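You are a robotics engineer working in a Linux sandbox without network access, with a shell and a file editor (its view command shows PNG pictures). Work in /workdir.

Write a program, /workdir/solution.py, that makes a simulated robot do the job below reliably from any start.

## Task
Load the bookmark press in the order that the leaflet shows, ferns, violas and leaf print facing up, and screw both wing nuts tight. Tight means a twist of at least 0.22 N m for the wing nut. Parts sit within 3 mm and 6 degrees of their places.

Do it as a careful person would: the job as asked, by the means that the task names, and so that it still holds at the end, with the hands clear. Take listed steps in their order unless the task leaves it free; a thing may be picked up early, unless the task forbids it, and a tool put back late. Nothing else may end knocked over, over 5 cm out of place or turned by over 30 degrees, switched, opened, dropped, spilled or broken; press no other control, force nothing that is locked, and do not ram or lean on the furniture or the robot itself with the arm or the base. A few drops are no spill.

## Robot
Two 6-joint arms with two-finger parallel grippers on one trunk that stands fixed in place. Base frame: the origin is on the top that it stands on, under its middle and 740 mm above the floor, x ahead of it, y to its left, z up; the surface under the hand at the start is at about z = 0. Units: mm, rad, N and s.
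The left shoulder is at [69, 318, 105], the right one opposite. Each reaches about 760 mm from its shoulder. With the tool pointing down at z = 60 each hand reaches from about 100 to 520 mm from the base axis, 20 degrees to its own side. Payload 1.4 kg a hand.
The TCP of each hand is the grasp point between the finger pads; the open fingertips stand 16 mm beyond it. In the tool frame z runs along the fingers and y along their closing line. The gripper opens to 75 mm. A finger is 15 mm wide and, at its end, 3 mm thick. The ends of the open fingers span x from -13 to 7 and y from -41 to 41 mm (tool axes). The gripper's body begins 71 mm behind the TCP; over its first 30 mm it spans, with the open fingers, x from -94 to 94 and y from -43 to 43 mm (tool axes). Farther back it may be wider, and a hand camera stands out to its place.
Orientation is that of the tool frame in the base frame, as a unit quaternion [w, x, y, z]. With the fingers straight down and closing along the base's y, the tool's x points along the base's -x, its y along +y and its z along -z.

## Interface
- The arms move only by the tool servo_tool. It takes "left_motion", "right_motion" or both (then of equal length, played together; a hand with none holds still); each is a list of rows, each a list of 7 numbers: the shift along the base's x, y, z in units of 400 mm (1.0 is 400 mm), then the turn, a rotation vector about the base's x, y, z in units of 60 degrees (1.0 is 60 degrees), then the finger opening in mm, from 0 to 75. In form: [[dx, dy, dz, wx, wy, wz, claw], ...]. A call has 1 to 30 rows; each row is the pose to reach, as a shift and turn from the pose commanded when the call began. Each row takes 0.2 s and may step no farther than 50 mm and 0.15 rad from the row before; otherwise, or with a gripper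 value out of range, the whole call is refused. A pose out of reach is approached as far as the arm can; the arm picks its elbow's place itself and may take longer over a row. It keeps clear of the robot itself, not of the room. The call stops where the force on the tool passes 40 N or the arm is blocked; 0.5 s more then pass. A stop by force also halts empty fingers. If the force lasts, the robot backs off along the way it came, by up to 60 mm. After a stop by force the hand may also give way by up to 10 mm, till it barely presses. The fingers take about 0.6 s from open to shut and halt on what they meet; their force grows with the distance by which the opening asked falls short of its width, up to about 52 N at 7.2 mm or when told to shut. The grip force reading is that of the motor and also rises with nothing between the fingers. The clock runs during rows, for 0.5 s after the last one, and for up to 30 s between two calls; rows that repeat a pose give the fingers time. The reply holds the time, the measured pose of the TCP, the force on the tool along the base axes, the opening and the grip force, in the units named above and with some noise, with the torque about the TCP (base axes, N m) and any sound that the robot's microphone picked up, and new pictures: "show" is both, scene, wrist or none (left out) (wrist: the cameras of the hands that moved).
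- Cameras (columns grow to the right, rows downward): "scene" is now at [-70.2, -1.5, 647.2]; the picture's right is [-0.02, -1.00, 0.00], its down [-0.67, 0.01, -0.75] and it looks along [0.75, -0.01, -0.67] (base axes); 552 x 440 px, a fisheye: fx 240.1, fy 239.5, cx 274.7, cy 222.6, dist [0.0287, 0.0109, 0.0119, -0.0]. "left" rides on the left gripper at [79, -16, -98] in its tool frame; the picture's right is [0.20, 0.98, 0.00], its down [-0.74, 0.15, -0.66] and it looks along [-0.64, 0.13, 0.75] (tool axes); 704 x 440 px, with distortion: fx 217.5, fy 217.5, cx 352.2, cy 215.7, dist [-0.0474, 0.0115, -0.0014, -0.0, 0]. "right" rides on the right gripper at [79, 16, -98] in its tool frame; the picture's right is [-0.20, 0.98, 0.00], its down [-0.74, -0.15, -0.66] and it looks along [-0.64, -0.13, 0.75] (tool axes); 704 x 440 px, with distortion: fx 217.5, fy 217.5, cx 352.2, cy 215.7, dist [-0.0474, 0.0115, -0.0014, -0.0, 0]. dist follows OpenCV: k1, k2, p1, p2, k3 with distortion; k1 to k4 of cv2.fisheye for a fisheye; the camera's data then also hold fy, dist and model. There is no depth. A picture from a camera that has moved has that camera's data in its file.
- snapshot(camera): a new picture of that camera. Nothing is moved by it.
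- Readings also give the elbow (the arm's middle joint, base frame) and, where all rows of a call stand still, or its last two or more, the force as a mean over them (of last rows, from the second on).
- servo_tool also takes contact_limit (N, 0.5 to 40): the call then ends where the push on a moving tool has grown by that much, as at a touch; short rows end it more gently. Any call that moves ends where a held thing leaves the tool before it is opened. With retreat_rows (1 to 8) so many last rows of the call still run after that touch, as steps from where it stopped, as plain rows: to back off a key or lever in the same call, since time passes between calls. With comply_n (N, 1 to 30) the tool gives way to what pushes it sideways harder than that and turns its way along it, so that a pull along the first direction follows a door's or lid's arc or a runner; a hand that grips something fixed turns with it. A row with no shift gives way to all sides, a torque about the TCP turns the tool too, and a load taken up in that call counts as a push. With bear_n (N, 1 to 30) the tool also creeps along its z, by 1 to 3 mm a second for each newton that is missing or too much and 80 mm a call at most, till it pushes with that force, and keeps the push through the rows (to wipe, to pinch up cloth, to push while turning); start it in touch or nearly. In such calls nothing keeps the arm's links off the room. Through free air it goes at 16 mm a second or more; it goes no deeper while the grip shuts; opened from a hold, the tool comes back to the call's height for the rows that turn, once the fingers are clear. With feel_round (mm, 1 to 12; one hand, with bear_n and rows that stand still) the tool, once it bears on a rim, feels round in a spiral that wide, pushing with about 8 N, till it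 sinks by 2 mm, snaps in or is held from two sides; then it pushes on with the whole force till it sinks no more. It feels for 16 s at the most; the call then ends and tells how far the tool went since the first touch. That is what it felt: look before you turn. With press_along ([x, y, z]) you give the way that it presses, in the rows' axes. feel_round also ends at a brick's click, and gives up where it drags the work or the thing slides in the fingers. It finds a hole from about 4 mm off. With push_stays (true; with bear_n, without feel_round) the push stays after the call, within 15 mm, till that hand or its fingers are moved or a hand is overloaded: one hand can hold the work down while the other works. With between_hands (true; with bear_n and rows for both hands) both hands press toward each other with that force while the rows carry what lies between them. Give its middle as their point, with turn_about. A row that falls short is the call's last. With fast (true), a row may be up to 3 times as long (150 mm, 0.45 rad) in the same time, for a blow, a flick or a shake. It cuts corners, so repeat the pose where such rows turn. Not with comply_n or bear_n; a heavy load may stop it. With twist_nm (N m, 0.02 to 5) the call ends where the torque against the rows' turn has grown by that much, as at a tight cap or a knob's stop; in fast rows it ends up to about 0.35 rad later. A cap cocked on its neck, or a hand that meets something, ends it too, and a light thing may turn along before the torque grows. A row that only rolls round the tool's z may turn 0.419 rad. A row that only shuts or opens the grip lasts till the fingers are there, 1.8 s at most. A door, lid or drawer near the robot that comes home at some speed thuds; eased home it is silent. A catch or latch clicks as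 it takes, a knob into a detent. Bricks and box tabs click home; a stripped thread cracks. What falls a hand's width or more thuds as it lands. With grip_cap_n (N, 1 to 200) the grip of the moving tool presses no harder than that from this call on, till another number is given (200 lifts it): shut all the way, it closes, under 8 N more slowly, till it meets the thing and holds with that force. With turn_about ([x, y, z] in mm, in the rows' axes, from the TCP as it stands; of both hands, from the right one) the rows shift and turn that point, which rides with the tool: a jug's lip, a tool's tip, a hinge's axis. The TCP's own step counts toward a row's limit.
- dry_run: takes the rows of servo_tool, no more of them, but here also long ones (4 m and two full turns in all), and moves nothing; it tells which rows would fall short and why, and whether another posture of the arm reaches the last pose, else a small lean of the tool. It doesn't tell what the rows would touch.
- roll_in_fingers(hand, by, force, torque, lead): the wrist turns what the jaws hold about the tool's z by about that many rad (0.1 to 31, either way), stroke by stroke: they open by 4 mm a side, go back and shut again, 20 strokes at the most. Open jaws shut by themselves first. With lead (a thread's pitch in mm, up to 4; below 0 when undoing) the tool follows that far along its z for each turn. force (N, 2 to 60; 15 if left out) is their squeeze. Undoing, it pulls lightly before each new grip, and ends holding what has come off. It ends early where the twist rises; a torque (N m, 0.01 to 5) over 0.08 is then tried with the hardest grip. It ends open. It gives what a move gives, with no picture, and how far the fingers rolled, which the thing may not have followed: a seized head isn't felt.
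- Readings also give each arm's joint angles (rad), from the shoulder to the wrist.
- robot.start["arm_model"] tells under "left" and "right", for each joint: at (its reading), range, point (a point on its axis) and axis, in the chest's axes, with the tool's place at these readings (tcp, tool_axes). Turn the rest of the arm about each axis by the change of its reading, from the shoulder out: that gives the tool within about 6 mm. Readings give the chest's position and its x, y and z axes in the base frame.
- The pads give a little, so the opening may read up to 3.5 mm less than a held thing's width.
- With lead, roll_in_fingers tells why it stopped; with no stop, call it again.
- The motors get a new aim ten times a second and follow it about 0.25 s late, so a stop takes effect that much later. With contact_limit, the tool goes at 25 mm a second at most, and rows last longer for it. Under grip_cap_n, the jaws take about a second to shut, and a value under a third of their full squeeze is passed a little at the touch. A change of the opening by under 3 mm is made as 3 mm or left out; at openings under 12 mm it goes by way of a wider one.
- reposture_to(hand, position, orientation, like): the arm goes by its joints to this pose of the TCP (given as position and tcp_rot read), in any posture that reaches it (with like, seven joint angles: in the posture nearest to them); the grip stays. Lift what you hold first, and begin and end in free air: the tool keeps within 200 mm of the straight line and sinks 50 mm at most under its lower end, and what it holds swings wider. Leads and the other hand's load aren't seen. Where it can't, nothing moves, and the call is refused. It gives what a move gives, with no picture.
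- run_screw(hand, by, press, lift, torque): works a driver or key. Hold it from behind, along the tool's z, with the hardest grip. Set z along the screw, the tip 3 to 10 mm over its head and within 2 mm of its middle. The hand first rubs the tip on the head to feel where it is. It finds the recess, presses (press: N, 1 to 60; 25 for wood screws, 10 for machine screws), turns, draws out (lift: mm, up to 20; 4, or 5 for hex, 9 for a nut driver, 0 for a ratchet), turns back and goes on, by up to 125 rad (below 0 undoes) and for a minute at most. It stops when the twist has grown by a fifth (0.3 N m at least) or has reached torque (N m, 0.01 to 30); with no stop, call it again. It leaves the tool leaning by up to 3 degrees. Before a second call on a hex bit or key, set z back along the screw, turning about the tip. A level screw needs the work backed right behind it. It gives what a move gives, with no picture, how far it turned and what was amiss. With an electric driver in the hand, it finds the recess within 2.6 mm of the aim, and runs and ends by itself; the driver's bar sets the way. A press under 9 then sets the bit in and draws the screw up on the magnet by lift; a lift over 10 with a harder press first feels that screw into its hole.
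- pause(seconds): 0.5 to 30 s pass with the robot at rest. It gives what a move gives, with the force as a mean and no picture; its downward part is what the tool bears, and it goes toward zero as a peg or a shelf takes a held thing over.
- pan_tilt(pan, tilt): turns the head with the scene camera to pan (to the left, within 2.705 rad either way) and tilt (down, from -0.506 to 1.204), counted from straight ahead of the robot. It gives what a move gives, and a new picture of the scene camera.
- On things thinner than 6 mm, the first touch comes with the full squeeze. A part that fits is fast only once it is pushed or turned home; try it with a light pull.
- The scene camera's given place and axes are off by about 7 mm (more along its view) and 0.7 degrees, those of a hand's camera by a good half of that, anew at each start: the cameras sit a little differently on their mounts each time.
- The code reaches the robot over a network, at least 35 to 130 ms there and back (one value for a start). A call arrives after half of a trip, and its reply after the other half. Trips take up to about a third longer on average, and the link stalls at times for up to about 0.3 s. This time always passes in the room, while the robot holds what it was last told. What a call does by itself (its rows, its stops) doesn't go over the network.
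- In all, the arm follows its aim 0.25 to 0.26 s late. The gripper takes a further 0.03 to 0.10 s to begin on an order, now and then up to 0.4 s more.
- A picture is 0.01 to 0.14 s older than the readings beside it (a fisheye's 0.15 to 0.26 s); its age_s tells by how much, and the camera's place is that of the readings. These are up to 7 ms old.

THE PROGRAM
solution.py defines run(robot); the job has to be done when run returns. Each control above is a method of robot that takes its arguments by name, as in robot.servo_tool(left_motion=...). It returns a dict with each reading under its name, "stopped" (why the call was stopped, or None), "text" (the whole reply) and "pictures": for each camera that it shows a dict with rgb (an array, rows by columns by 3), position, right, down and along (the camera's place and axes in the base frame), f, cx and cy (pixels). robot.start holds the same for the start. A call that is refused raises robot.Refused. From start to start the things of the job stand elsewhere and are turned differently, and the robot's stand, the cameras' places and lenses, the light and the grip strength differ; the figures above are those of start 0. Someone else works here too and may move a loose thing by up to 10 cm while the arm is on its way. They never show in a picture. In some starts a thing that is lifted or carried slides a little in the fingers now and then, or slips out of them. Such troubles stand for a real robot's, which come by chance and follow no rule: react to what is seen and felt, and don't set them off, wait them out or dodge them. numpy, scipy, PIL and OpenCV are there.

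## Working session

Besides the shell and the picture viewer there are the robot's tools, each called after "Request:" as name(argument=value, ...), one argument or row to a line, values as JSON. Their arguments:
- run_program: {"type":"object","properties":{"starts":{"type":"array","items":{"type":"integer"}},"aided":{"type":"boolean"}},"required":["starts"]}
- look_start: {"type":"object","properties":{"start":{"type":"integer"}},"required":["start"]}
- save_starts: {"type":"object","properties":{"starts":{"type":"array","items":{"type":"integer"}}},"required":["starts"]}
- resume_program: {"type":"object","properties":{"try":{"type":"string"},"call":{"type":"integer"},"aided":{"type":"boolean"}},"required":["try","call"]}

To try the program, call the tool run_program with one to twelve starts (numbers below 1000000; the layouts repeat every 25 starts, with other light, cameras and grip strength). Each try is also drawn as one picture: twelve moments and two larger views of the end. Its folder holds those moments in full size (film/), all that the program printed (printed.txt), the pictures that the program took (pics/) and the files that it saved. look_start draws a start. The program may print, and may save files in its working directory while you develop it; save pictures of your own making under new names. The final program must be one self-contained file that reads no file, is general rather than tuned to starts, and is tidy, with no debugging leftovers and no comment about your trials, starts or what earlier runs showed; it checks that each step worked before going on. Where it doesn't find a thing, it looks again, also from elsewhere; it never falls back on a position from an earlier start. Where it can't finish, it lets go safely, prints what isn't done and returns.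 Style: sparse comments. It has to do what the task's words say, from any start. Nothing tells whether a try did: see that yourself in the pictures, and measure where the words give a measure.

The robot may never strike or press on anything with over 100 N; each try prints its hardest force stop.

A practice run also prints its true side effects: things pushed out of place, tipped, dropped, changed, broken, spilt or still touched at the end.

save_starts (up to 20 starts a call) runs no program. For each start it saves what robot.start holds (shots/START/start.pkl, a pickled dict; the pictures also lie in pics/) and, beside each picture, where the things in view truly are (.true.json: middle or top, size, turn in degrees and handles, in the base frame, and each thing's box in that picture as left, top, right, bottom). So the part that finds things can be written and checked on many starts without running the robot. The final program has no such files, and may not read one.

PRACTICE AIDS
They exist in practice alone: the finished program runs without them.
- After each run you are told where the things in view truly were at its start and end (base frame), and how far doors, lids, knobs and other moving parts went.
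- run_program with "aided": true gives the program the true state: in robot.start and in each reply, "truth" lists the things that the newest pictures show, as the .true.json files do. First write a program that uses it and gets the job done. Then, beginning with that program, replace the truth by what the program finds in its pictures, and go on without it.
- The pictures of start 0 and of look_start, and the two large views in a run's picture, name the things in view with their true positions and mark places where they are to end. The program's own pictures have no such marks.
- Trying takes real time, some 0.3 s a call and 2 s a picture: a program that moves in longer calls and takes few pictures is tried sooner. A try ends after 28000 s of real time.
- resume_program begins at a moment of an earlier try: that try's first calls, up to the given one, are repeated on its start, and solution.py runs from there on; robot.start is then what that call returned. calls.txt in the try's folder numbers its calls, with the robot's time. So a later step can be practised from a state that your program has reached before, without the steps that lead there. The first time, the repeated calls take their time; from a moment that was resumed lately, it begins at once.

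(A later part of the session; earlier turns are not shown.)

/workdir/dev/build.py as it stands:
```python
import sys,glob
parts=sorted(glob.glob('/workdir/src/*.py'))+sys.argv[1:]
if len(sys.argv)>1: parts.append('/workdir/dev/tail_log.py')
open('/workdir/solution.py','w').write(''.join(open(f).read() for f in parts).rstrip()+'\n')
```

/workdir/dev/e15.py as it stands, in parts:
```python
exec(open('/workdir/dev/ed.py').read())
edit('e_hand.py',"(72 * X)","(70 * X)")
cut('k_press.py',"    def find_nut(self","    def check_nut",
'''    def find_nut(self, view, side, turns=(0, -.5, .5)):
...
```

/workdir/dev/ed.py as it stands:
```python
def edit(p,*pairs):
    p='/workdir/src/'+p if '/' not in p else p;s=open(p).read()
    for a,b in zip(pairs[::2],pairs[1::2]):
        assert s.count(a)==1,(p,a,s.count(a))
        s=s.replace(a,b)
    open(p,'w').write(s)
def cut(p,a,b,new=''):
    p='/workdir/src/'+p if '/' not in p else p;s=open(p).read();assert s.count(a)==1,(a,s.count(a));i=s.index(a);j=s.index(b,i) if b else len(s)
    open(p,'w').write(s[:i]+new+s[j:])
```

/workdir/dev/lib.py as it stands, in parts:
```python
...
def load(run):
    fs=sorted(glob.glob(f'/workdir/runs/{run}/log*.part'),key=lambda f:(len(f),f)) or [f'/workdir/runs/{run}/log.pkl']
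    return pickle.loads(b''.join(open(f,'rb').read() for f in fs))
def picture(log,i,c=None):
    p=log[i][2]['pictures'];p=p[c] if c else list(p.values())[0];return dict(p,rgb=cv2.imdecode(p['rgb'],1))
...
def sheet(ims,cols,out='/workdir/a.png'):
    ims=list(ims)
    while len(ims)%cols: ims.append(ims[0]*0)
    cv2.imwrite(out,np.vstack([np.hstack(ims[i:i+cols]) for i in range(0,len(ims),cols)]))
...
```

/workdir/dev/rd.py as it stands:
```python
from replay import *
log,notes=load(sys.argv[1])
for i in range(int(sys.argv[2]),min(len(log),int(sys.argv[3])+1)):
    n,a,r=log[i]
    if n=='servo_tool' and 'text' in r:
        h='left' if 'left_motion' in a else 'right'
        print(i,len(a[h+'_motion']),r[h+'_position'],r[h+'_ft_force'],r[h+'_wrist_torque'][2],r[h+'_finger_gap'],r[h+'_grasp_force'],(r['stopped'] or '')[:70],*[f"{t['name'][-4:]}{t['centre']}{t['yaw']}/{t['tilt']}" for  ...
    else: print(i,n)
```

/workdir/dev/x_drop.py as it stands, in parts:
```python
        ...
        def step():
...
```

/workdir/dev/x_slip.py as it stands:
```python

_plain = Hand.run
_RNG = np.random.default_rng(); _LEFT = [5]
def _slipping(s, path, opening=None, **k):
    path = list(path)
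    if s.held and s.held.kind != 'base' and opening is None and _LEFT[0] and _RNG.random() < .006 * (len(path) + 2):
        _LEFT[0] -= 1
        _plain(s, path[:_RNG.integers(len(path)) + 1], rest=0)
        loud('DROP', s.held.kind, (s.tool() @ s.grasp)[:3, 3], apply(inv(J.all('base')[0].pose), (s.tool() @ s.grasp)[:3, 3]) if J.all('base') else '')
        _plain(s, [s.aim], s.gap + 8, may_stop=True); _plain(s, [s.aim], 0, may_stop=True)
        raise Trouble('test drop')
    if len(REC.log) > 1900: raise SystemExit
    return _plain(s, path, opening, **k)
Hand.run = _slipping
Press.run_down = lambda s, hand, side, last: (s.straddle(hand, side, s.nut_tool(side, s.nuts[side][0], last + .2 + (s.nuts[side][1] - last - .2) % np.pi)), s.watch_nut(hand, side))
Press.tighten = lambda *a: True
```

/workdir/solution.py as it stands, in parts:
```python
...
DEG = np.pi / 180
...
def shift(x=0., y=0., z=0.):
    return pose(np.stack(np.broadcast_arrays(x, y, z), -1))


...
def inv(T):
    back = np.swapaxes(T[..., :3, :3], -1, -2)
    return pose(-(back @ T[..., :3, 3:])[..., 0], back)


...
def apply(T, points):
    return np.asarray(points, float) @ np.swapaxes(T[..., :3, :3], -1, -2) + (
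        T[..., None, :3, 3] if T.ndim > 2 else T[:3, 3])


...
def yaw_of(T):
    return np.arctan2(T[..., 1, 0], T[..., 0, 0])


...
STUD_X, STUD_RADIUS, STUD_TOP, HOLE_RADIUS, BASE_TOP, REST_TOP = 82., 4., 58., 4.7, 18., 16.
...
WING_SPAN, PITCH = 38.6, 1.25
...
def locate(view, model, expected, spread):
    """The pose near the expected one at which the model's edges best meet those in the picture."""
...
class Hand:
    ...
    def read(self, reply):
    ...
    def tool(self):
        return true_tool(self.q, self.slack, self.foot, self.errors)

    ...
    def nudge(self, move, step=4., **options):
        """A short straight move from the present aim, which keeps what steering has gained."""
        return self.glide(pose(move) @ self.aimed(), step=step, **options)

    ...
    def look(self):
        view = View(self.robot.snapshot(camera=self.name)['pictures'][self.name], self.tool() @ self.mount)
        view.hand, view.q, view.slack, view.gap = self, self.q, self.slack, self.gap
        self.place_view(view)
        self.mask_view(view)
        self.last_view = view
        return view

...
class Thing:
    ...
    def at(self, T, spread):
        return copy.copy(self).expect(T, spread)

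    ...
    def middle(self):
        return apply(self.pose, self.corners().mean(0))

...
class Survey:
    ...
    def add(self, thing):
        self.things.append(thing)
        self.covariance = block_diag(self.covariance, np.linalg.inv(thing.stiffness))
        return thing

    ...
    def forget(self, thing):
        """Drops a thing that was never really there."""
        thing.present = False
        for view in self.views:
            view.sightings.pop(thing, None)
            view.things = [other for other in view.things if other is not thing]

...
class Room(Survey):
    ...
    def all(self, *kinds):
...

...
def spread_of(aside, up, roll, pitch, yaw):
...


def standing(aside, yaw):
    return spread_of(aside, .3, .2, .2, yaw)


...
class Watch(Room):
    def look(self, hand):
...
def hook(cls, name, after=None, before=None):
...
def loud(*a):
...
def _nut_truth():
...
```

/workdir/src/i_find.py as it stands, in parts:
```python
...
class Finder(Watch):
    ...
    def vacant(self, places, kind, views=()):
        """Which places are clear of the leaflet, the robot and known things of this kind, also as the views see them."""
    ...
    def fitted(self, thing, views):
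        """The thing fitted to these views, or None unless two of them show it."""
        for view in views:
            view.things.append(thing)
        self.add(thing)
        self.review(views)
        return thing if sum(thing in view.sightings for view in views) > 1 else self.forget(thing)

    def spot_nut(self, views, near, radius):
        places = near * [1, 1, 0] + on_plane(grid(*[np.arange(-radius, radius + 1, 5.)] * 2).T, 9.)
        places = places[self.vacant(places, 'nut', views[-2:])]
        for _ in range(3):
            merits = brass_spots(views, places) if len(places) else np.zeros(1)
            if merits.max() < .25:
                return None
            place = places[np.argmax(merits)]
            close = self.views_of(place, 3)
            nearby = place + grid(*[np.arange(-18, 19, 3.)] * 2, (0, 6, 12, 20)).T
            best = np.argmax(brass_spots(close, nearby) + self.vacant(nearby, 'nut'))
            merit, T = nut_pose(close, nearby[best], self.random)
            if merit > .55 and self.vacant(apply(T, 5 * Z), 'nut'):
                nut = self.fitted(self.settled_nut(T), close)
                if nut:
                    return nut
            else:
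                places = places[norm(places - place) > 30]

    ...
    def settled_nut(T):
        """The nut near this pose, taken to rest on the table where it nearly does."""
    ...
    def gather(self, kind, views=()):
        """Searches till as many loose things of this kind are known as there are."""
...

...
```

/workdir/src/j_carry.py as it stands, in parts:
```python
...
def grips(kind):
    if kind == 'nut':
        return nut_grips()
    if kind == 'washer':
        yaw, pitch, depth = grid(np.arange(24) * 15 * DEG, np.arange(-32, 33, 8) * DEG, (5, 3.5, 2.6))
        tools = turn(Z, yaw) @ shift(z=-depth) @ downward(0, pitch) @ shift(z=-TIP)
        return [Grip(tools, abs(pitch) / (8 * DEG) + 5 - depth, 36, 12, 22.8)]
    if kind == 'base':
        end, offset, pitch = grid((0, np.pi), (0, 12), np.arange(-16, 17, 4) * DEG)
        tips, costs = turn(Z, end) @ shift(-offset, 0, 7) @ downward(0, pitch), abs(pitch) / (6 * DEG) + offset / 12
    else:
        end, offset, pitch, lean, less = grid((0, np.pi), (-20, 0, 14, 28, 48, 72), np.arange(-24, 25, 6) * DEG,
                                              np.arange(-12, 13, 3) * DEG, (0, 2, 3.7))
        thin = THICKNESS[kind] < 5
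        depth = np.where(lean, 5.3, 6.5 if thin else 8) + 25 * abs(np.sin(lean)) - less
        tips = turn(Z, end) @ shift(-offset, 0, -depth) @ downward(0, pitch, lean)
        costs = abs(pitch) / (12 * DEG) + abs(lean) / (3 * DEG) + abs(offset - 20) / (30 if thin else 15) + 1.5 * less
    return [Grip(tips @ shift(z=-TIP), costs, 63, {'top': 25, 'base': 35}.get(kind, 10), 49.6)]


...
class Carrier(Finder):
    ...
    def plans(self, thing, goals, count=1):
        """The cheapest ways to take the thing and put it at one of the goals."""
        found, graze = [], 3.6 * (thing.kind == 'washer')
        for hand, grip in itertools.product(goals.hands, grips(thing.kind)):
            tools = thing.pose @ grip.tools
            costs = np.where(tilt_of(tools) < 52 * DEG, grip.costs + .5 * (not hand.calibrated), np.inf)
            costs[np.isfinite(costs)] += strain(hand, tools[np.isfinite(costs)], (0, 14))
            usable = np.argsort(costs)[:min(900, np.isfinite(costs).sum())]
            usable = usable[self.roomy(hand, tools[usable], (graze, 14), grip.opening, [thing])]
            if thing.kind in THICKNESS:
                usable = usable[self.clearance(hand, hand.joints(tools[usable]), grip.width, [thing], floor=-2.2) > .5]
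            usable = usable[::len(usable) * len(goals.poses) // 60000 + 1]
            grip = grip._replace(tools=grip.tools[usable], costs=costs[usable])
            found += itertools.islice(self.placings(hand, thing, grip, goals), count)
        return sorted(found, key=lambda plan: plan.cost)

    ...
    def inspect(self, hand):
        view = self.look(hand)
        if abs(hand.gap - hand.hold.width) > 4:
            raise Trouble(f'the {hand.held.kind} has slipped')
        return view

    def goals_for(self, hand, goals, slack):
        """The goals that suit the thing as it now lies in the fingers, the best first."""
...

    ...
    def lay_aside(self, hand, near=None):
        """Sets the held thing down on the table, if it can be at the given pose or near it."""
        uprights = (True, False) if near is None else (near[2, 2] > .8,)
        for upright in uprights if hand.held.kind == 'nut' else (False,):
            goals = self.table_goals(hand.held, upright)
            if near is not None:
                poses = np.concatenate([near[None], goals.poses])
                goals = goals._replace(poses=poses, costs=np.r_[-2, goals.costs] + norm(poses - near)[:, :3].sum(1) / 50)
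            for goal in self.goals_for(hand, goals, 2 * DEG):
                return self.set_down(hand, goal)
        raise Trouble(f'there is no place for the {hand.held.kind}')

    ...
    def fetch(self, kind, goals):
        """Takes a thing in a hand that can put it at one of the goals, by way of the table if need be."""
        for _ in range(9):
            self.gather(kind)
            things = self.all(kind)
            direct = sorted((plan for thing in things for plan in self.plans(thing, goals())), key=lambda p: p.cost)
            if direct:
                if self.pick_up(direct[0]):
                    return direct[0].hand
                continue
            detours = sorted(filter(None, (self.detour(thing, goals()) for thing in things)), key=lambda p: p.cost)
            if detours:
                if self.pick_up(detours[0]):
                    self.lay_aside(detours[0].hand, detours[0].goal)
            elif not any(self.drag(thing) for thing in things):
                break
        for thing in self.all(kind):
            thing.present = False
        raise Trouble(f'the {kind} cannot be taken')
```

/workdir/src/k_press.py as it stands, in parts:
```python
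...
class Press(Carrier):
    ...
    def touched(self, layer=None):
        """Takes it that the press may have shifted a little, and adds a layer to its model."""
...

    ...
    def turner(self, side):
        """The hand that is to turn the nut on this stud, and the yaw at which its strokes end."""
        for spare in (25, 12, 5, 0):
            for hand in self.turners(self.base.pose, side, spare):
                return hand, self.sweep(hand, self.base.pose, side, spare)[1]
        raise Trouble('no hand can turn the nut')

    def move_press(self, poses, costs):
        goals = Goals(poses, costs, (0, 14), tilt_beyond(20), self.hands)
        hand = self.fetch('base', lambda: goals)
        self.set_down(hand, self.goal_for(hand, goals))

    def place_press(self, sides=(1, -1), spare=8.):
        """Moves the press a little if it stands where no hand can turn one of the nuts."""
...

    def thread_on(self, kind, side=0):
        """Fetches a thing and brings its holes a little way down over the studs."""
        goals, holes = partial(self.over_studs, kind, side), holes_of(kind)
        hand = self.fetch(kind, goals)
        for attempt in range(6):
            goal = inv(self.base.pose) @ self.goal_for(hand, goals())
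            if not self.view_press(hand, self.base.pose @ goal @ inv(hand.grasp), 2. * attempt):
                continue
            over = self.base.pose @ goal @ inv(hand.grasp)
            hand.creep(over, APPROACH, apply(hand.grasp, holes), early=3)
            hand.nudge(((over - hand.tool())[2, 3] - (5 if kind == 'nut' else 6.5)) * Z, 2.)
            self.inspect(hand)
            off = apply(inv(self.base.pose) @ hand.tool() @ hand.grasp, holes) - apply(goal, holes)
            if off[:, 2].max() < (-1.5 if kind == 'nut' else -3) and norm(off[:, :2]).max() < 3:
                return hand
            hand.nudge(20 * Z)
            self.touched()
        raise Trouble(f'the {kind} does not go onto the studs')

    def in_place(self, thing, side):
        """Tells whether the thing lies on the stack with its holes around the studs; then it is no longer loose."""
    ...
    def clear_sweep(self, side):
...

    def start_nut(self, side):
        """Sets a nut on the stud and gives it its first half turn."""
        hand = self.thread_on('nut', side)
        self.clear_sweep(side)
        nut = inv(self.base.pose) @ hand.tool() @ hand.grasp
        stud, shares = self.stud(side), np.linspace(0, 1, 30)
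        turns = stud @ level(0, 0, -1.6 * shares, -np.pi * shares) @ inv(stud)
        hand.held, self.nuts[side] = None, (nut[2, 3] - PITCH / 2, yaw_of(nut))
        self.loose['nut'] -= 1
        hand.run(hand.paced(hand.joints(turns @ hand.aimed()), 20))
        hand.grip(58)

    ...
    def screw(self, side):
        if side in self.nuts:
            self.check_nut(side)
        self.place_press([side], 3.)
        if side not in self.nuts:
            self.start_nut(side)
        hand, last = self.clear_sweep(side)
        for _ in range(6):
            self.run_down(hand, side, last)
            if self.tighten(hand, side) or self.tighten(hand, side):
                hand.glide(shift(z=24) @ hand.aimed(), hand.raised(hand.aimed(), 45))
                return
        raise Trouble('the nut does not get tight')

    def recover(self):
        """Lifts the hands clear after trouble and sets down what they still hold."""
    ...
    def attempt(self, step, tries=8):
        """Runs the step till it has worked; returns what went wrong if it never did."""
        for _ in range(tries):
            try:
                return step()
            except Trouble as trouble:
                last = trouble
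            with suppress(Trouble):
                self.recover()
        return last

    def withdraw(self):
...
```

```bash
cd /workdir && tr() { awk -v a=$2 -v b=$3 '{n=substr($1,2)+0} n>=a&&n<=b' runs/049_start$1/trace.txt | cut -c1-150; }; echo 131; tr 131 232 300; echo 135; tr 135 515 527; cd dev; python3 rd.py 049_start135 520 527 nut base | cut -c1-230
```

```text
131
#232   see washer True 0.73/1.00/1.0  0.96
#232 dropped [81.2 -0.0 48.0 -0.7 -0.2 45.2]
#232 pick washer 22.80 left 3.30 [427.1 193.3 18.4] 0.23 -> [308.7 177.6 60.0] 0.00
#234   see washer True 0.65/1.00/1.5  0.67
#239   creep 0.44 -0.99
#242   held 0.76 [-1.4 0.3 0.3 0.5 1.2 -0.0] 22.00 [-0.6 -0.4 -0.2]
#242 picked True 22.00
#244   held 0.79 [-0.0 0.0 -0.0 -0.2 0.1 -0.0] 22.00 [0.8 0.1 -0.1]
#244   see base True 0.70/0.90/3.3  
#249 DROP washer [307.3 177.3 62.7] [-82.9 0.8 62.7]
#251 TROUBLE test drop _slipping/creep/thread_on/lay/attempt
#254 search washer
#268 found washer [402.9 311.2 46.5]
#268 pick washer 22.80 left 5.50 [402.9 311.2 46.5] 0.00 -> [308.8 177.3 59.9] 0.11
#270   see washer True 0.82/1.00/0.5  0.90
#275   creep 0.34 1.33
#278   held 0.79 [-0.4 0.9 -0.5 2.6 1.0 0.0] 21.60 [-1.2 1.0 0.3]
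#278 picked True 21.60
#280   held 0.71 [-0.0 -0.3 -0.2 0.7 0.2 0.0] 21.60 [1.2 0.0 0.2]
#280   see base True 0.60/0.60/3.2  
#287   creep 0.44 1.73
#289   held 0.58 [0.1 -0.2 -0.0 -0.5 -0.7 0.0] 21.80 [-0.5 0.7 7.2]
#292   held 0.77 [-0.1 -0.1 -0.2 0.6 -0.2 0.0] 21.80 [0.8 -0.5 -0.4]
#292   see base True 0.60/0.85/1.1  
135
#521   creep 0.92 0.22
#522 DROP nut [306.6 -343.4 57.3] [-81.6 -2.2 57.1]
#524 TROUBLE test drop _slipping/glide/nudge/thread_on/start_nut
#527 TROUBLE the right arm was stopped: stopped in row 24 (right hand): the held thing left the tool; the commanded pose is now the measured one run/_
#527 search nut
520 1 [294.2, -349.1, 84.5] [0.6, 0.0, 0.1] 0.0 38.7 14.8  base[297.0, -261.0, 29.0]-90.0/0  nut[295.0, -345.0, 71.0]162.0/1
521 1 [294.2, -349.1, 84.5] [-0.4, -0.3, -0.1] 0.01 38.7 14.1  base[297.0, -261.0, 29.0]-90.0/0  nut[295.0, -345.0, 71.0]162.0/1
522 3 [297.2, -348.7, 83.4] [-0.9, -0.9, 0.4] 0.0 38.7 14.1  base[297.0, -261.0, 29.0]-90.0/0  nut[298.0, -344.0, 69.0]162.0/1
523 2 [296.9, -348.7, 82.4] [-0.3, -0.2, -0.3] -0.01 46.8 0.1  base[297.0, -262.0, 29.0]-90.0/0  nut[298.0, -344.0, 66.0]162.0/0
524 2 [296.7, -348.5, 81.9] [-0.1, 0.0, 0.2] 0.02 38.7 14.7  base[297.0, -262.0, 29.0]-90.0/0  nut[297.0, -344.0, 66.0]162.0/0
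525 2 [296.7, -348.5, 81.9] [-0.1, -0.5, 0.7] 0.0 38.7 15.1  base[297.0, -262.0, 29.0]-90.0/0  nut[297.0, -344.0, 66.0]162.0/0
526 8 [296.8, -348.2, 126.0] [-0.5, 0.5, -2.1] 0.0 38.7 14.2  base[295.0, -272.0, 54.0]-89.0/15  nut[298.0, -343.0, 109.0]162.0/14
527 24 [364.7, -514.8, 66.7] [3.3, -3.6, 0.9] 0.04 10.7 22.1 stopped in row 24 (right hand): the held thing left the tool; the comm base[407.0, -414.0, 34.0]-132.0/67  nut[377.0, -497.0, 48.0]40.0/67
```

```bash
cd /workdir && tr() { awk -v a=$2 -v b=$3 '{n=substr($1,2)+0} n>=a&&n<=b' runs/049_start$1/trace.txt | cut -c1-130; }; echo 128; tr 128 79 215 | grep -v TROUBLE; echo 131;  tr 131 92 175
```

```text
128
#79 DROP fern [373.5 396.9 80.3] [-20.2 -109.5 79.9]
#82 search fern
#88 found fern [371.8 395.5 22.2]
#88 pick fern 49.60 left 8.65 [371.8 395.5 22.2] 5.93 -> [296.7 316.2 62.1] 5.87
#90   see fern True 0.86/1.00/1.1  
#95   creep 1.90 -0.85
#98   held 0.79 [-0.7 -0.2 0.0 0.1 -0.1 0.2] 49.60 [0.1 -1.1 -1.2]
#98 picked True 49.60
#101   held 0.75 [0.0 -0.1 0.1 0.5 -0.2 0.0] 49.60 [-0.6 0.5 -0.4]
#101   see base True 0.74/0.53/2.5  
#103 DROP fern [296.8 315.0 68.1] [-0.7 0.7 68.1]
#106 search fern
#112 found fern [293.3 315.5 44.5]
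#112 pick fern 49.60 left 3.26 [293.3 315.5 44.5] 8.14 -> [296.6 316.2 62.0] 6.00
#114   see fern True 0.80/0.97/1.2  
#119   creep 0.57 -0.07
#122   held 0.84 [-0.1 -0.3 0.0 -0.2 0.1 -0.8] 49.60 [-0.8 -0.1 -0.4]
#122 picked True 49.60
#125   held 0.77 [0.0 -0.0 0.0 0.4 -0.0 0.0] 49.60 [0.8 -0.6 0.4]
#125   see base True 0.81/0.55/1.9  
#131   creep 0.48 1.79
#133   held 0.83 [0.1 -0.0 0.4 0.1 1.9 0.1] 49.60 [0.5 -0.7 4.4]
#137   held 0.76 [-0.0 -0.0 -0.0 0.4 -0.0 -0.0] 49.60 [-1.0 -0.6 0.0]
#137   see base True 0.82/0.54/1.4  
#143   creep 0.58 2.24
#145   held 0.73 [0.1 0.0 0.8 -0.4 4.6 0.1] 49.60 [-0.2 -0.2 1.2]
#149   held 0.73 [0.2 -0.0 -0.1 -0.3 0.2 -0.1] 49.60 [2.2 0.0 0.7]
#149   see base True 0.65/0.42/1.0  
#153   creep 0.44 3.91
#155   held 0.68 [0.2 0.0 0.8 -0.1 5.6 0.1] 49.90 [-0.3 -0.5 1.7]
#158   held 0.75 [0.4 0.2 1.0 -0.1 1.1 -0.3] 49.90 [1.1 -0.2 -0.1]
#158   see base True 0.68/0.40/0.9  
#164   creep 0.52 1.85
#166   held 0.75 [-0.2 -0.3 -0.1 -0.3 6.1 0.4] 49.90 [-0.6 0.0 0.4]
#167 DROP fern [297.1 318.5 56.3] [0.1 -1.0 56.3]
#170 search fern
#176 found fern [321.7 302.2 52.8]
#176 pick fern 49.60 left 2.91 [321.7 302.2 52.8] 14.70 -> [296.6 317.6 62.0] 0.04
#178   see fern True 0.59/0.89/2.8  
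#183   creep 0.57 -0.23
#186   held 0.37 [0.0 0.0 0.0 0.0 0.0 0.0] 49.30 [-0.9 -0.7 -0.9]
#186 picked True 49.30
#189   held 0.75 [25.3 -0.2 -4.2 3.9 0.8 -0.6] 49.30 [-0.3 -0.8 -0.1]
#189   see base True 0.55/0.57/1.8  
#194   creep 0.19 2.76
#196   held 0.83 [7.0 0.4 3.9 2.2 0.7 -0.4] 49.30 [0.8 0.6 4.5]
#199   held 0.77 [-0.3 0.0 -1.1 2.3 1.3 -0.1] 49.30 [0.3 0.6 1.1]
#199   see base False 0.32/0.57/-1.0  
#201   see base True 0.57/0.52/1.2  
#203   held 0.83 [0.0 -0.0 -0.0 0.1 -0.0 0.0] 49.30 [-1.3 -0.2 0.0]
#203   see base True 0.50/0.60/1.8  
#207   creep 0.60 2.46
#209   held 0.77 [0.2 -0.0 -1.1 -1.0 7.3 0.1] 49.30 [0.5 -0.8 0.8]
#212   held 0.77 [0.1 -0.0 -2.1 1.5 1.8 -0.2] 49.30 [-0.3 -0.1 -0.8]
#212   see base True 0.68/0.33/2.1  
131
#92 DROP fern [355.0 245.4 70.9] [0.1 0.8 70.6]
#94 TROUBLE test drop _slipping/glide/creep/thread_on/lay
#95 search fern
#103 found fern [356.0 246.1 20.9]
#103 pick spacer 49.60 left 3.34 [274.4 20.7 18.3] 0.25 -> [355.7 244.8 62.0] 0.00
#106   see spacer True 0.80/1.00/1.9  
#111   creep 0.30 -0.99
#114   held 0.71 [-0.9 -0.0 0.5 0.5 0.3 -0.3] 49.70 [1.0 0.3 -0.9]
#114 picked True 49.70
#118   held 0.68 [0.0 -0.2 0.2 1.5 0.1 -0.0] 49.70 [-0.1 -0.3 0.3]
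#118   see base True 0.73/0.61/2.4  
#122   creep 0.47 3.87
#124   held 0.64 [-0.1 0.1 -0.3 -1.2 0.0 0.1] 49.70 [0.0 -0.1 -0.5]
#124 threaded [0.2 -0.9 54.7 0.0 -1.5 179.9]
#129   see spacer True 0.62/1.00/1.2  
#129 dropped [-0.1 -0.2 25.7 -0.1 -0.3 -180.0]
#129 pick viola 49.60 left 3.80 [472.5 413.1 18.2] 0.44 -> [355.9 244.2 62.0] 0.00
#132   see viola True 0.92/0.99/1.7  
#137   creep 1.64 -0.43
#140   held 0.81 [0.5 0.5 -0.6 -0.1 0.3 0.2] 49.50 [-1.1 0.6 0.1]
#140 picked True 49.50
#142   held 0.73 [-0.2 -0.2 0.0 0.6 -0.1 0.0] 49.50 [1.7 0.1 0.0]
#142   see base True 0.50/0.59/2.3  
#146   creep 0.22 2.29
#148   held 0.80 [0.1 0.0 0.4 0.1 1.0 0.0] 49.50 [-1.1 -0.4 0.7]
#148 threaded [-0.2 0.3 56.7 -1.9 0.5 179.9]
#153   see viola True 0.77/1.00/1.6  
#153 dropped [-0.0 -0.1 30.2 0.5 -0.3 180.0]
#153 pick spacer 49.60 left 13.90 [607.4 499.7 17.6] 25.52 -> [355.8 244.3 62.0] 25.54
#155   see spacer True 0.73/1.00/2.7  
#155 TROUBLE a pose is out of reach glide/creep/pick_up/fetch/thread_on
#155 pick spacer 49.60 left 15.91 [607.4 499.8 17.6] 26.68 -> [356.2 243.6 62.0] 26.62
#157   see spacer True 0.73/1.00/2.8  
#162   creep 1.03 -0.59
#165   held 0.63 [-1.1 -0.8 0.7 -0.6 0.5 1.3] 49.30 [2.4 0.4 0.2]
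#165 picked True 49.30
#168   held 0.50 [-0.3 0.2 -0.3 -0.2 -0.0 -0.3] 49.30 [2.3 -0.5 1.7]
#168   see base True 0.67/0.70/2.7  
#172   creep 0.58 2.19
#174   held 0.46 [-0.5 -0.5 -0.3 0.8 -0.2 0.3] 49.30 [0.7 -0.5 0.5]
#174 threaded [0.3 1.8 55.0 0.3 -1.3 -179.6]
```

```bash
cd /workdir/dev && cat > v2.py <<'E'
"run calls...: wrist pictures near these calls"
from lib import *
log,notes=load(sys.argv[1]);ims=[]
for c in map(int,sys.argv[2:]):
    c=min((v[0] for v in notes['views']),key=lambda k:abs(k-c));im=picture(log,c)['rgb'][...,::-1]
    im=cv2.resize((im*(240/np.percentile(im,99))).clip(0,255).astype(np.uint8)[:,60:-60],(438,330));cv2.putText(im,str(c),(5,20),0,.7,(0,0,255),2);ims.append(im)
    print(c,*[f"{t['name'][:5]}{[round(x) for x in t['centre']]}/{t['tilt']}" for t in log[c][2]['truth'] if any(k in t['name'] for k in ('base','blotter','spacer','top')) and 'rest' not in t['name']])
sheet(ims,3)
E
python3 v2.py 049_start128 90 98 114 133 166 178
```

```text
90 bookm[292, 315, 29]/0 fern [367, 393, 22]/0 corru[248, 83, 18]/0 viola[386, 371, 18]/0 corru[484, 497, 18]/0 press[209, 32, 22]/0
98 bookm[292, 315, 29]/0 fern [370, 393, 64]/0 corru[248, 83, 18]/0 viola[391, 373, 60]/0 corru[484, 497, 18]/0 press[209, 32, 22]/0
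114 bookm[292, 315, 29]/0 fern [289, 314, 44]/14 corru[248, 83, 18]/0 viola[314, 294, 46]/15 corru[484, 497, 18]/0 press[209, 32, 22]/0
133 bookm[292, 315, 29]/0 fern [293, 314, 61]/2 corru[248, 83, 18]/0 viola[319, 298, 57]/3 corru[484, 497, 18]/0 press[209, 32, 22]/0
166 bookm[292, 315, 29]/0 fern [293, 316, 54]/7 corru[248, 83, 18]/0 viola[318, 300, 53]/8 corru[484, 497, 18]/0 press[209, 32, 22]/0
178 bookm[292, 315, 29]/0 fern [291, 318, 44]/14 corru[248, 83, 18]/0 viola[319, 300, 46]/15 corru[484, 497, 18]/0 press[209, 32, 22]/0
```

View /workdir/a.png

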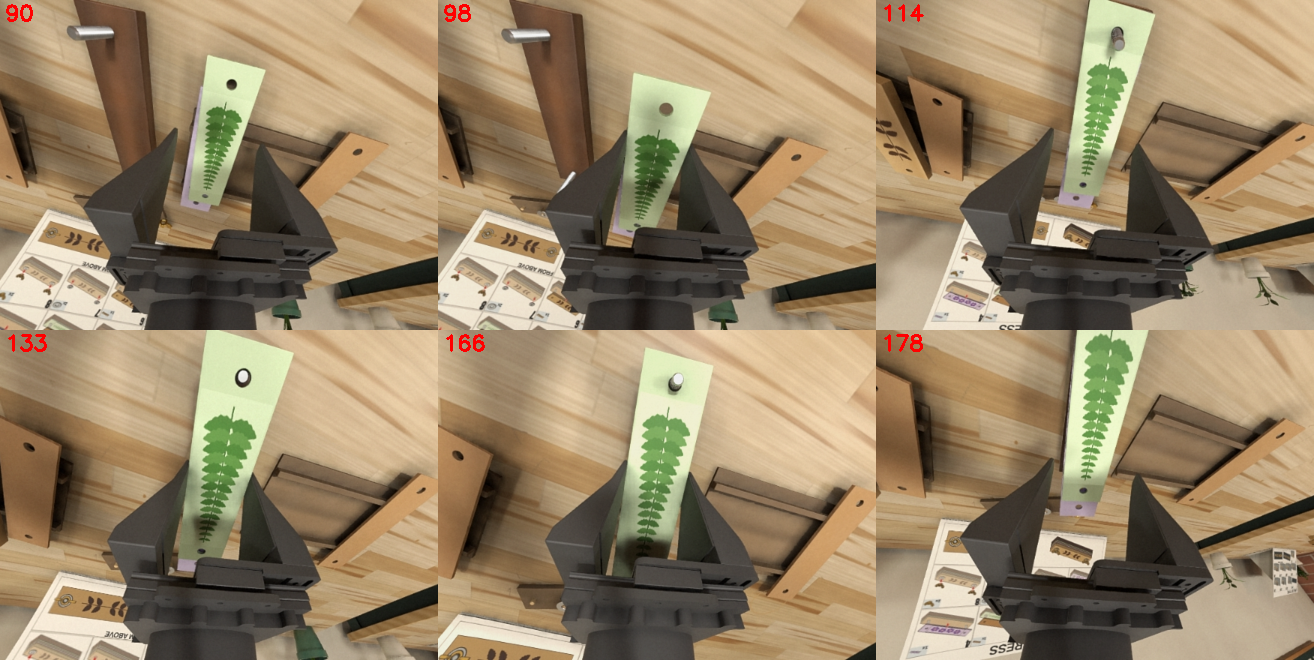

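```bash
cd /workdir && python3 - <<'E'
exec(open('/workdir/dev/ed.py').read())
edit('k_press.py',
"""                return hand
            hand.nudge(20 * Z)
            self.touched()
""","""                return hand
            hand.nudge(14 * Z)
            if kind == 'nut' and self.lifted(self.look(hand), side):
                hand.nudge(-14 * Z)
                return hand
            hand.nudge(6 * Z)
            self.touched()
""",
"""    def thread_on(""","""    def lifted(self, view, side):
        \"\"\"Whether this end of the press is off the table, as it is when a raised nut has caught the thread.\"\"\"
        fit = locate(view, self.base.model, self.base.pose, spread_of(2, 4, 1, 2.5, 1))
        return fit.score > .4 and apply(fit.pose, side * STUD_X * X)[2] > 5

    def thread_on(""",
"""        hand = self.thread_on('nut', side)
        self.clear_sweep(side)
        nut = inv(self.base.pose) @ hand.tool() @ hand.grasp
""","""        hand = self.thread_on('nut', side)
        self.seat_nut(side, hand.held, hand.tool() @ hand.grasp)
        hand.held = None
        self.clear_sweep(side)
""",
"""        hand.held, self.nuts[side] = None, (nut[2, 3] - PITCH / 2, yaw_of(nut))
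        self.loose['nut'] -= 1
""","",
"""    def start_nut(""","""    def stud_under(self, T):
        \"\"\"The side of the stud that a nut in this pose sits on, or 0.\"\"\"
        for base in self.all('base'):
            x, y, z = apply(inv(base.pose), T[:3, 3])
            if np.hypot(abs(x) - STUD_X, y) < 4 and z < STUD_TOP + 1 and T[2, 2] > .9:
                return 1 if x > 0 else -1
        return 0

    def seat_nut(self, side, nut, T):
        local, nut.present = inv(self.base.pose) @ T, False
        self.nuts[side] = local[2, 3], yaw_of(local)
        self.loose['nut'] -= 1

    def start_nut(""",
"""        self.place_press([side], 3.)
        if side not in self.nuts:
""","""        self.gather('nut')
        for nut in self.all('nut'):
            if self.stud_under(nut.pose):
                self.seat_nut(self.stud_under(nut.pose), nut, nut.pose)
        self.place_press([side], 3.)
        if side not in self.nuts:
""",
"""                if abs(hand.gap - hand.hold.width) > 4:
                    self.add(hand.held.at(hand.tool() @ hand.grasp, standing(10, 10))).present = False
""","""                T = hand.tool() @ hand.grasp
                if abs(hand.gap - hand.hold.width) > 4 or (hand.held.kind == 'nut' and self.stud_under(T)):
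                    self.add(hand.held.at(T, standing(10, 10))).present = False
""",
"""        for _ in range(tries):
            try:
                return step()
            except Trouble as trouble:
                last = trouble
            with suppress(Trouble):
                self.recover()
        return last
""","""        trouble = None
        for _ in range(tries):
            try:
                if trouble:
                    self.recover()
                return step()
            except Exception as error:
                trouble = error
        with suppress(Trouble):
            self.recover()
        return trouble
""")
edit('i_find.py',"""        return thing if sum(thing in view.sightings for view in views) > 1 else self.forget(thing)
""","""        thing.present = False
        thing.present = self.vacant(thing.middle(), thing.kind) and sum(thing in view.sightings for view in views) > 1
        return thing if thing.present else self.forget(thing)
""","""or None unless two of them show it.""","""or None unless two of them show it and it is not one already known.""",
"""            if merit > .55 and self.vacant(apply(T, 5 * Z), 'nut'):
                nut = self.fitted(self.settled_nut(T), close)
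                if nut:
                    return nut
            else:
                places""","""            nut = merit > .55 and self.fitted(self.settled_nut(T), close)
            if nut:
                return nut
            if merit <= .55 or not self.vacant(T[:3, 3], 'nut'):
                places""")
edit('j_carry.py',"(0, 2, 3.7))","(0, 2, 3.5, 4.7))","floor=-2.2) > .5]","floor=-2.2) > 1.6]",
"""        for upright in uprights if hand.held.kind == 'nut' else (False,):
""","""        for slack, upright in itertools.product((2 * DEG, 12 * DEG), uprights if hand.held.kind == 'nut' else (False,)):
""","self.goals_for(hand, goals, 2 * DEG)","self.goals_for(hand, goals, slack)")
edit('/workdir/dev/build.py',"""open('/workdir/solution.py','w').write(''.join(open(f).read() for f in parts).rstrip()+'\\n')""","""s=''.join(open(f).read() for f in parts).rstrip()+'\\n'
if len(sys.argv)>1: s=s.replace("                trouble = error\\n","                trouble = error; isinstance(error, Trouble) or loud('BUG', __import__('traceback').format_exc()[-700:])\\n")
open('/workdir/solution.py','w').write(s)""")
edit('/workdir/dev/x_slip.py',"_RNG.random() < .006 * (len(path) + 2):","s.held.kind not in _LEFT and _RNG.random() < (.25 if s.held.kind == 'nut' and J.stud_under(shift(z=-4) @ s.tool() @ s.grasp) else .003 * (len(path) + 2) * (s.held.kind != 'nut')):","_LEFT[0] -= 1","_LEFT[0] -= 1; _LEFT.append(s.held.kind)",
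"Press.tighten =","""_off = Press.thread_on
import inspect as _i
_src = open('solution.py').read(); _src = _src[_src.index('    def thread_on('):_src.index('    def in_place(')].replace("(-1.5 if", "(-15 if")
exec('class _P:\\n' + _src); Press.thread_on = _P.thread_on
hook(Press, 'lifted', lambda s, r, v, side: loud('LIFTED', r, (lambda f: (f.score, apply(f.pose, side * STUD_X * X)[2]))(locate(v, s.base.model, s.base.pose, spread_of(2, 4, 1, 2.5, 1))), _nut_truth()))
Press.tighten =""")
E
dev/b.sh dev/x_slip.py; rm -rf runs/049*
```

```text
(no output)
```

Request:
run_program(
  starts=[126,132,136,139,141],
  aided=true,
)

```text
start 126: the program ran to its end; ended at 1867 s after 1005 calls; force stops 0; side effects: none; picture: runs/050_start126/film.png
truly, at the start (base frame, mm): bookmark press base middle [277.0, 88.0, 29.0], turned -87.0 degrees; fern blotter middle [329.0, 334.0, 18.0], turned 7.0 degrees; corrugated spacer middle [353.0, -92.0, 18.0], turned -18.0 degrees; viola blotter middle [340.0, 255.0, 18.0], turned 7.0 degrees; corrugated spacer middle [319.0, 413.0, 18.0], turned 7.0 degrees; press top board middle [394.0, -236.0, 9.0], turned -134.0 degrees; wide washer middle [380.0, 101.0, 19.0], turned -89.0 degrees; wide washer middle [381.0, 57.0, 19.0], turned -89.0 degrees; wing nut middle [205.0, 136.0, 9.0], turned -60.0 degrees; wing nut middle [199.0, -1.0, 9.0], turned -70.0 degrees; blotter rest middle [329.0, 334.0, 8.0], turned -83.0 degrees; press board rest middle [341.0, -130.0, 8.0], turned -108.0 degrees; wing nut board middle [381.0, 79.0, 10.0], turned -89.0 degrees; leaflet middle [624.0, 72.0, 133.0], turned -94.0 degrees; yard pilea middle [677.0, -495.0, 98.0], turned -162.0 degrees
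truly, at the end (base frame, mm): bookmark press base middle [305.0, 185.0, 34.0], turned -178.0 degrees; fern blotter middle [305.0, 183.0, 25.0], turned -178.0 degrees; corrugated spacer middle [305.0, 186.0, 36.0], turned -178.0 degrees; viola blotter middle [305.0, 185.0, 33.0], turned -178.0 degrees; corrugated spacer middle [305.0, 184.0, 29.0], turned -178.0 degrees; press top board middle [305.0, 188.0, 44.0], turned -178.0 degrees; wide washer middle [387.0, 193.0, 51.0], turned 10.0 degrees; wide washer middle [223.0, 186.0, 51.0], turned 177.0 degrees; wing nut middle [386.0, 197.0, 70.0], turned 49.0 degrees; wing nut middle [199.0, -1.0, 9.0], turned -70.0 degrees; wing nut board middle [380.0, 76.0, 10.0], turned -89.0 degrees; blotter rest middle [329.0, 334.0, 8.0], turned -83.0 degrees; press board rest middle [341.0, -130.0, 8.0], turned -108.0 degrees; leaflet middle [624.0, 72.0, 133.0], turned -94.0 degrees
#48 DROP fern [344.2 284.5 71.8] [183.9 -85.5 71.9]
#50 TROUBLE test drop _slipping/drive/travel/view_press/thread_on
#51 search fern
#333 DROP washer [265.4 176.7 68.5] [80.9 1.0 68.4]
#335 TROUBLE test drop _slipping/glide/creep/thread_on/lay
#338 search washer
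#393 search nut
#419 DROP nut [266.3 178.3 60.2] [82.5 -0.5 59.8]
#421 TROUBLE test drop _slipping/creep/thread_on/start_nut/screw
#433 search nut
#519 TROUBLE a nut cannot be found search/set_down/lay_aside/recover/attempt
#519 search nut
#613 TROUBLE a nut cannot be found search/gather/screw/attempt/run
#613 search nut
#691 TROUBLE a nut cannot be found search/gather/screw/attempt/run
#691 search nut
#769 TROUBLE a nut cannot be found search/gather/screw/attempt/run
#769 search nut
#840 TROUBLE a nut cannot be found search/gather/screw/attempt/run
#840 search nut
#938 TROUBLE a nut cannot be found search/gather/screw/attempt/run
#938 search nut
#1003 TROUBLE a nut cannot be found search/gather/screw/attempt/run
Stopped because a nut cannot be found. Not done: screw a wing nut tight, screw a wing nut tight, put the press back.
cpu 244 MB 1185

start 132: the program ran to its end; ended at 1704 s after 919 calls; force stops 0; side effects: none; picture: runs/050_start132/film.png
truly, at the start (base frame, mm): bookmark press base middle [281.0, 272.0, 29.0], turned -44.0 degrees; fern blotter middle [530.0, 446.0, 18.0], turned -25.0 degrees; corrugated spacer middle [255.0, 103.0, 18.0], turned -46.0 degrees; viola blotter middle [496.0, 374.0, 18.0], turned -25.0 degrees; corrugated spacer middle [564.0, 519.0, 18.0], turned -25.0 degrees; press top board middle [178.0, -59.0, 6.0], turned 139.0 degrees; wide washer middle [415.0, 182.0, 19.0], turned -143.0 degrees; wide washer middle [380.0, 155.0, 19.0], turned -143.0 degrees; wing nut middle [478.0, 168.0, 9.0], turned -85.0 degrees; wing nut middle [231.0, 228.0, 9.0], turned 85.0 degrees; wing nut board middle [398.0, 168.0, 10.0], turned -143.0 degrees; blotter rest middle [530.0, 446.0, 8.0], turned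 -115.0 degrees; press board rest middle [226.0, 75.0, 8.0], turned -136.0 degrees; leaflet middle [587.0, 45.0, 133.0], turned -131.0 degrees; yard pilea middle [199.0, -475.0, 98.0], turned 153.0 degrees
truly, at the end (base frame, mm): bookmark press base middle [311.0, 308.0, 29.0], turned -60.0 degrees; fern blotter middle [310.0, 308.0, 20.0], turned -60.0 degrees; corrugated spacer middle [310.0, 308.0, 24.0], turned -60.0 degrees; viola blotter middle [311.0, 307.0, 28.0], turned -61.0 degrees; corrugated spacer middle [311.0, 307.0, 32.0], turned -61.0 degrees; press top board middle [311.0, 309.0, 40.0], turned 119.0 degrees; wide washer middle [351.0, 237.0, 47.0], turned -167.0 degrees; wing nut middle [270.0, 379.0, 65.0], turned 97.0 degrees; wing nut middle [231.0, 228.0, 9.0], turned 85.0 degrees; blotter rest middle [530.0, 446.0, 8.0], turned -115.0 degrees; wing nut board middle [398.0, 168.0, 10.0], turned -143.0 degrees; yard pilea middle [199.0, -475.0, 98.0], turned 153.0 degrees; press board rest middle [226.0, 75.0, 8.0], turned -136.0 degrees; leaflet middle [587.0, 45.0, 133.0], turned -131.0 degrees
#72 moved press [-6.1 -22.8 0.2 -0.1 -0.1 -3.2]
#110 DROP spacer [298.5 288.1 67.6] [0.5 0.2 67.5]
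#112 TROUBLE test drop _slipping/creep/thread_on/lay/attempt
#113 search spacer
#246 DROP top [294.8 47.5 73.1] [-171.9 168.4 73.1]
#248 TROUBLE test drop _slipping/drive/travel/view_press/thread_on
#249 search top
#355 search nut
#378 DROP nut [242.0 347.4 60.1] [81.9 -0.1 60.4]
#380 TROUBLE test drop _slipping/creep/thread_on/start_nut/screw
#392 search nut
#484 TROUBLE a nut cannot be found search/set_down/lay_aside/recover/attempt
#484 search nut
#574 TROUBLE a nut cannot be found search/gather/screw/attempt/run
#574 search nut
#648 TROUBLE a nut cannot be found search/gather/screw/attempt/run
#648 search nut
#706 TROUBLE a nut cannot be found search/gather/screw/attempt/run
#706 search nut
#784 TROUBLE a nut cannot be found search/gather/screw/attempt/run
#784 search nut
#854 TROUBLE a nut cannot be found search/gather/screw/attempt/run
#854 search nut
#917 TROUBLE a nut cannot be found search/gather/screw/attempt/run
Stopped because a nut cannot be found. Not done: screw a wing nut tight, screw a wing nut tight, put the press back.
cpu 231 MB 1222

start 136: the program ran to its end; ended at 827 s after 476 calls; force stops 0; side effects: none; picture: runs/050_start136/film.png
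truly, at the start (base frame, mm): bookmark press base middle [352.0, 225.0, 29.0], turned -133.0 degrees; fern blotter middle [561.0, 378.0, 18.0], turned -36.0 degrees; corrugated spacer middle [213.0, 74.0, 18.0], turned -41.0 degrees; viola blotter middle [513.0, 314.0, 18.0], turned -36.0 degrees; corrugated spacer middle [608.0, 443.0, 18.0], turned -36.0 degrees; press top board middle [161.0, 13.0, 22.0], turned -41.0 degrees; wide washer middle [424.0, 192.0, 19.0], turned -134.0 degrees; wing nut middle [356.0, 340.0, 9.0], turned -110.0 degrees; wing nut middle [443.0, 117.0, 9.0], turned -2.0 degrees; yard pilea middle [199.0, -475.0, 98.0], turned 153.0 degrees; press board rest middle [187.0, 43.0, 8.0], turned -131.0 degrees; leaflet middle [640.0, 82.0, 133.0], turned -140.0 degrees; wing nut board middle [408.0, 176.0, 10.0], turned -134.0 degrees
truly, at the end (base frame, mm): bookmark press base middle [355.0, 224.0, 29.0], turned -132.0 degrees; fern blotter middle [356.0, 224.0, 20.0], turned 48.0 degrees; corrugated spacer middle [355.0, 224.0, 24.0], turned 48.0 degrees; viola blotter middle [356.0, 224.0, 28.0], turned 48.0 degrees; corrugated spacer middle [355.0, 224.0, 32.0], turned 49.0 degrees; press top board middle [356.0, 224.0, 40.0], turned 49.0 degrees; wide washer middle [301.0, 163.0, 47.0], turned -22.0 degrees; wide washer middle [409.0, 285.0, 47.0], turned 81.0 degrees; wing nut middle [440.0, 244.0, 13.0], turned -11.0 degrees; wing nut middle [410.0, 285.0, 65.0], turned -9.0 degrees; wing nut board middle [408.0, 177.0, 10.0], turned -134.0 degrees; press board rest middle [187.0, 43.0, 8.0], turned -131.0 degrees; yard pilea middle [199.0, -475.0, 98.0], turned 153.0 degrees; blotter rest middle [561.0, 378.0, 8.0], turned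 -126.0 degrees; leaflet middle [640.0, 82.0, 133.0], turned -140.0 degrees
#113 DROP spacer [369.7 224.9 55.7] [-0.4 0.1 55.7]
#115 TROUBLE test drop _slipping/glide/nudge/thread_on/lay
#116 search spacer
#170 DROP viola [370.3 225.4 70.1] [-0.1 -0.1 70.4]
#172 TROUBLE test drop _slipping/glide/creep/thread_on/lay
#173 search viola
#294 search nut
#321 DROP nut [427.4 285.2 57.1] [81.6 0.4 57.3]
#323 TROUBLE test drop _slipping/glide/nudge/thread_on/start_nut
#326 search nut
#358 search nut
#386 LIFTED True (np.float64(0.6431455538390718), np.float64(5.275691180957383)) T0/2/-131 T61/2/170
#394 drag nut False
#394 TROUBLE the nut cannot be taken fetch/thread_on/start_nut/screw/attempt
#394 search nut
#404 drag nut False
#404 TROUBLE the nut cannot be taken fetch/thread_on/start_nut/screw/attempt
#404 search nut
#414 drag nut False
#414 TROUBLE the nut cannot be taken fetch/thread_on/start_nut/screw/attempt
#414 search nut
#428 drag nut False
#428 TROUBLE the nut cannot be taken fetch/thread_on/start_nut/screw/attempt
#428 search nut
#443 drag nut False
#443 TROUBLE the nut cannot be taken fetch/thread_on/start_nut/screw/attempt
#443 search nut
#451 drag nut False
#451 TROUBLE the nut cannot be taken fetch/thread_on/start_nut/screw/attempt
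#451 search nut
#465 drag nut False
#465 TROUBLE the nut cannot be taken fetch/thread_on/start_nut/screw/attempt
#465 search nut
#474 drag nut False
#474 TROUBLE the nut cannot be taken fetch/thread_on/start_nut/screw/attempt
Stopped because the nut cannot be taken. Not done: screw a wing nut tight, put the press back.
cpu 125 MB 674

start 139: the program ran to its end; ended at 598 s after 367 calls; force stops 0; side effects: none; picture: runs/050_start139/film.png
truly, at the start (base frame, mm): bookmark press base middle [247.0, -283.0, 29.0], turned -60.0 degrees; fern blotter middle [241.0, -18.0, 18.0], turned 40.0 degrees; corrugated spacer middle [251.0, -550.0, 18.0], turned 23.0 degrees; viola blotter middle [292.0, -79.0, 18.0], turned 40.0 degrees; corrugated spacer middle [190.0, 44.0, 18.0], turned 40.0 degrees; press top board middle [366.0, -618.0, 19.0], turned 40.0 degrees; wide washer middle [365.0, -278.0, 19.0], turned -90.0 degrees; wide washer middle [365.0, -322.0, 19.0], turned -90.0 degrees; wing nut middle [423.0, -322.0, 9.0], turned 130.0 degrees; wing nut middle [438.0, -244.0, 9.0], turned 59.0 degrees; wing nut board middle [365.0, -300.0, 10.0], turned -90.0 degrees; leaflet middle [614.0, -175.0, 133.0], turned -77.0 degrees; yard pothos middle [687.0, 305.0, 87.0], turned -95.0 degrees; press board rest middle [267.0, -587.0, 8.0], turned -67.0 degrees; blotter rest middle [241.0, -18.0, 8.0], turned -50.0 degrees
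truly, at the end (base frame, mm): bookmark press base middle [266.0, -279.0, 29.0], turned -77.0 degrees; fern blotter middle [266.0, -279.0, 20.0], turned -77.0 degrees; corrugated spacer middle [265.0, -279.0, 24.0], turned -77.0 degrees; viola blotter middle [266.0, -279.0, 28.0], turned -77.0 degrees; corrugated spacer middle [265.0, -279.0, 32.0], turned -77.0 degrees; press top board middle [265.0, -279.0, 40.0], turned -77.0 degrees; wide washer middle [285.0, -359.0, 47.0], turned 42.0 degrees; wide washer middle [246.0, -200.0, 47.0], turned 16.0 degrees; wing nut middle [247.0, -199.0, 65.0], turned -164.0 degrees; wing nut middle [285.0, -359.0, 65.0], turned -26.0 degrees; wing nut board middle [364.0, -299.0, 10.0], turned -90.0 degrees; press board rest middle [267.0, -587.0, 8.0], turned -67.0 degrees; blotter rest middle [241.0, -18.0, 8.0], turned -50.0 degrees; leaflet middle [614.0, -175.0, 133.0], turned -77.0 degrees; yard pothos middle [687.0, 305.0, 87.0], turned -95.0 degrees
#66 moved press [-7.4 -19.7 0.1 0.1 0.1 -16.1]
#126 DROP viola [221.0 -261.1 101.0] [20.4 25.7 101.2]
#128 TROUBLE test drop _slipping/drive/travel/view_press/thread_on
#129 search viola
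#271 search nut
#298 LIFTED True (np.float64(0.7782578098983572), np.float64(6.868942860395672)) T0/2/-77 T63/2/15
#330 search nut
#357 LIFTED True (np.float64(0.6590596201166599), np.float64(6.542552838890305)) T0/3/-77 T55/3/-164 T61/3/153
The press is loaded and both wing nuts are tight.
cpu 77 MB 540

start 141: the program ran to its end; ended at 804 s after 456 calls; force stops 0; side effects: none; picture: runs/050_start141/film.png
truly, at the start (base frame, mm): bookmark press base middle [328.0, 387.0, 29.0], turned -27.0 degrees; fern blotter middle [543.0, 476.0, 18.0], turned -42.0 degrees; corrugated spacer middle [216.0, 115.0, 18.0], turned -30.0 degrees; viola blotter middle [490.0, 417.0, 18.0], turned -42.0 degrees; corrugated spacer middle [597.0, 535.0, 18.0], turned -42.0 degrees; press top board middle [237.0, -26.0, 18.0], turned 158.0 degrees; wide washer middle [442.0, 262.0, 19.0], turned -147.0 degrees; wide washer middle [405.0, 239.0, 19.0], turned -147.0 degrees; wing nut middle [437.0, 134.0, 9.0], turned 25.0 degrees; wing nut middle [482.0, 230.0, 9.0], turned -93.0 degrees; yard pilea middle [235.0, -440.0, 98.0], turned 153.0 degrees; leaflet middle [593.0, 46.0, 133.0], turned -141.0 degrees; press board rest middle [196.0, 80.0, 8.0], turned -120.0 degrees; blotter rest middle [543.0, 476.0, 8.0], turned -132.0 degrees
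truly, at the end (base frame, mm): bookmark press base middle [329.0, 386.0, 29.0], turned -26.0 degrees; fern blotter middle [330.0, 386.0, 20.0], turned -26.0 degrees; corrugated spacer middle [330.0, 386.0, 24.0], turned -26.0 degrees; viola blotter middle [329.0, 386.0, 28.0], turned -26.0 degrees; corrugated spacer middle [329.0, 386.0, 32.0], turned 154.0 degrees; press top board middle [329.0, 386.0, 40.0], turned 154.0 degrees; wide washer middle [402.0, 350.0, 47.0], turned -125.0 degrees; wide washer middle [256.0, 422.0, 47.0], turned -78.0 degrees; wing nut middle [255.0, 421.0, 65.0], turned -159.0 degrees; wing nut middle [403.0, 350.0, 65.0], turned -2.0 degrees; wing nut board middle [424.0, 250.0, 10.0], turned -147.0 degrees; yard pilea middle [235.0, -440.0, 98.0], turned 153.0 degrees; blotter rest middle [543.0, 476.0, 8.0], turned -132.0 degrees; press board rest middle [196.0, 80.0, 8.0], turned -120.0 degrees; leaflet middle [593.0, 46.0, 133.0], turned -141.0 degrees
#130 drag spacer False
#130 TROUBLE the spacer cannot be taken fetch/thread_on/lay/attempt/run
#130 search spacer
#325 search nut
#352 LIFTED True (np.float64(0.7512028579645794), np.float64(5.65393337577477)) T0/2/-26 T61/2/19
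#388 search nut
#404 TROUBLE the left arm was stopped: stopped in row 7 (left hand): the held thing left the tool; the commanded pose is now the measured one run/_logged_run/_slipping/glide/pick_up
#405 search nut
#446 LIFTED True (np.float64(0.630104287175173), np.float64(7.441134247808011)) T0/3/-27 T56/3/-160 T62/3/177
The press is loaded and both wing nuts are tight.
cpu 118 MB 651
```

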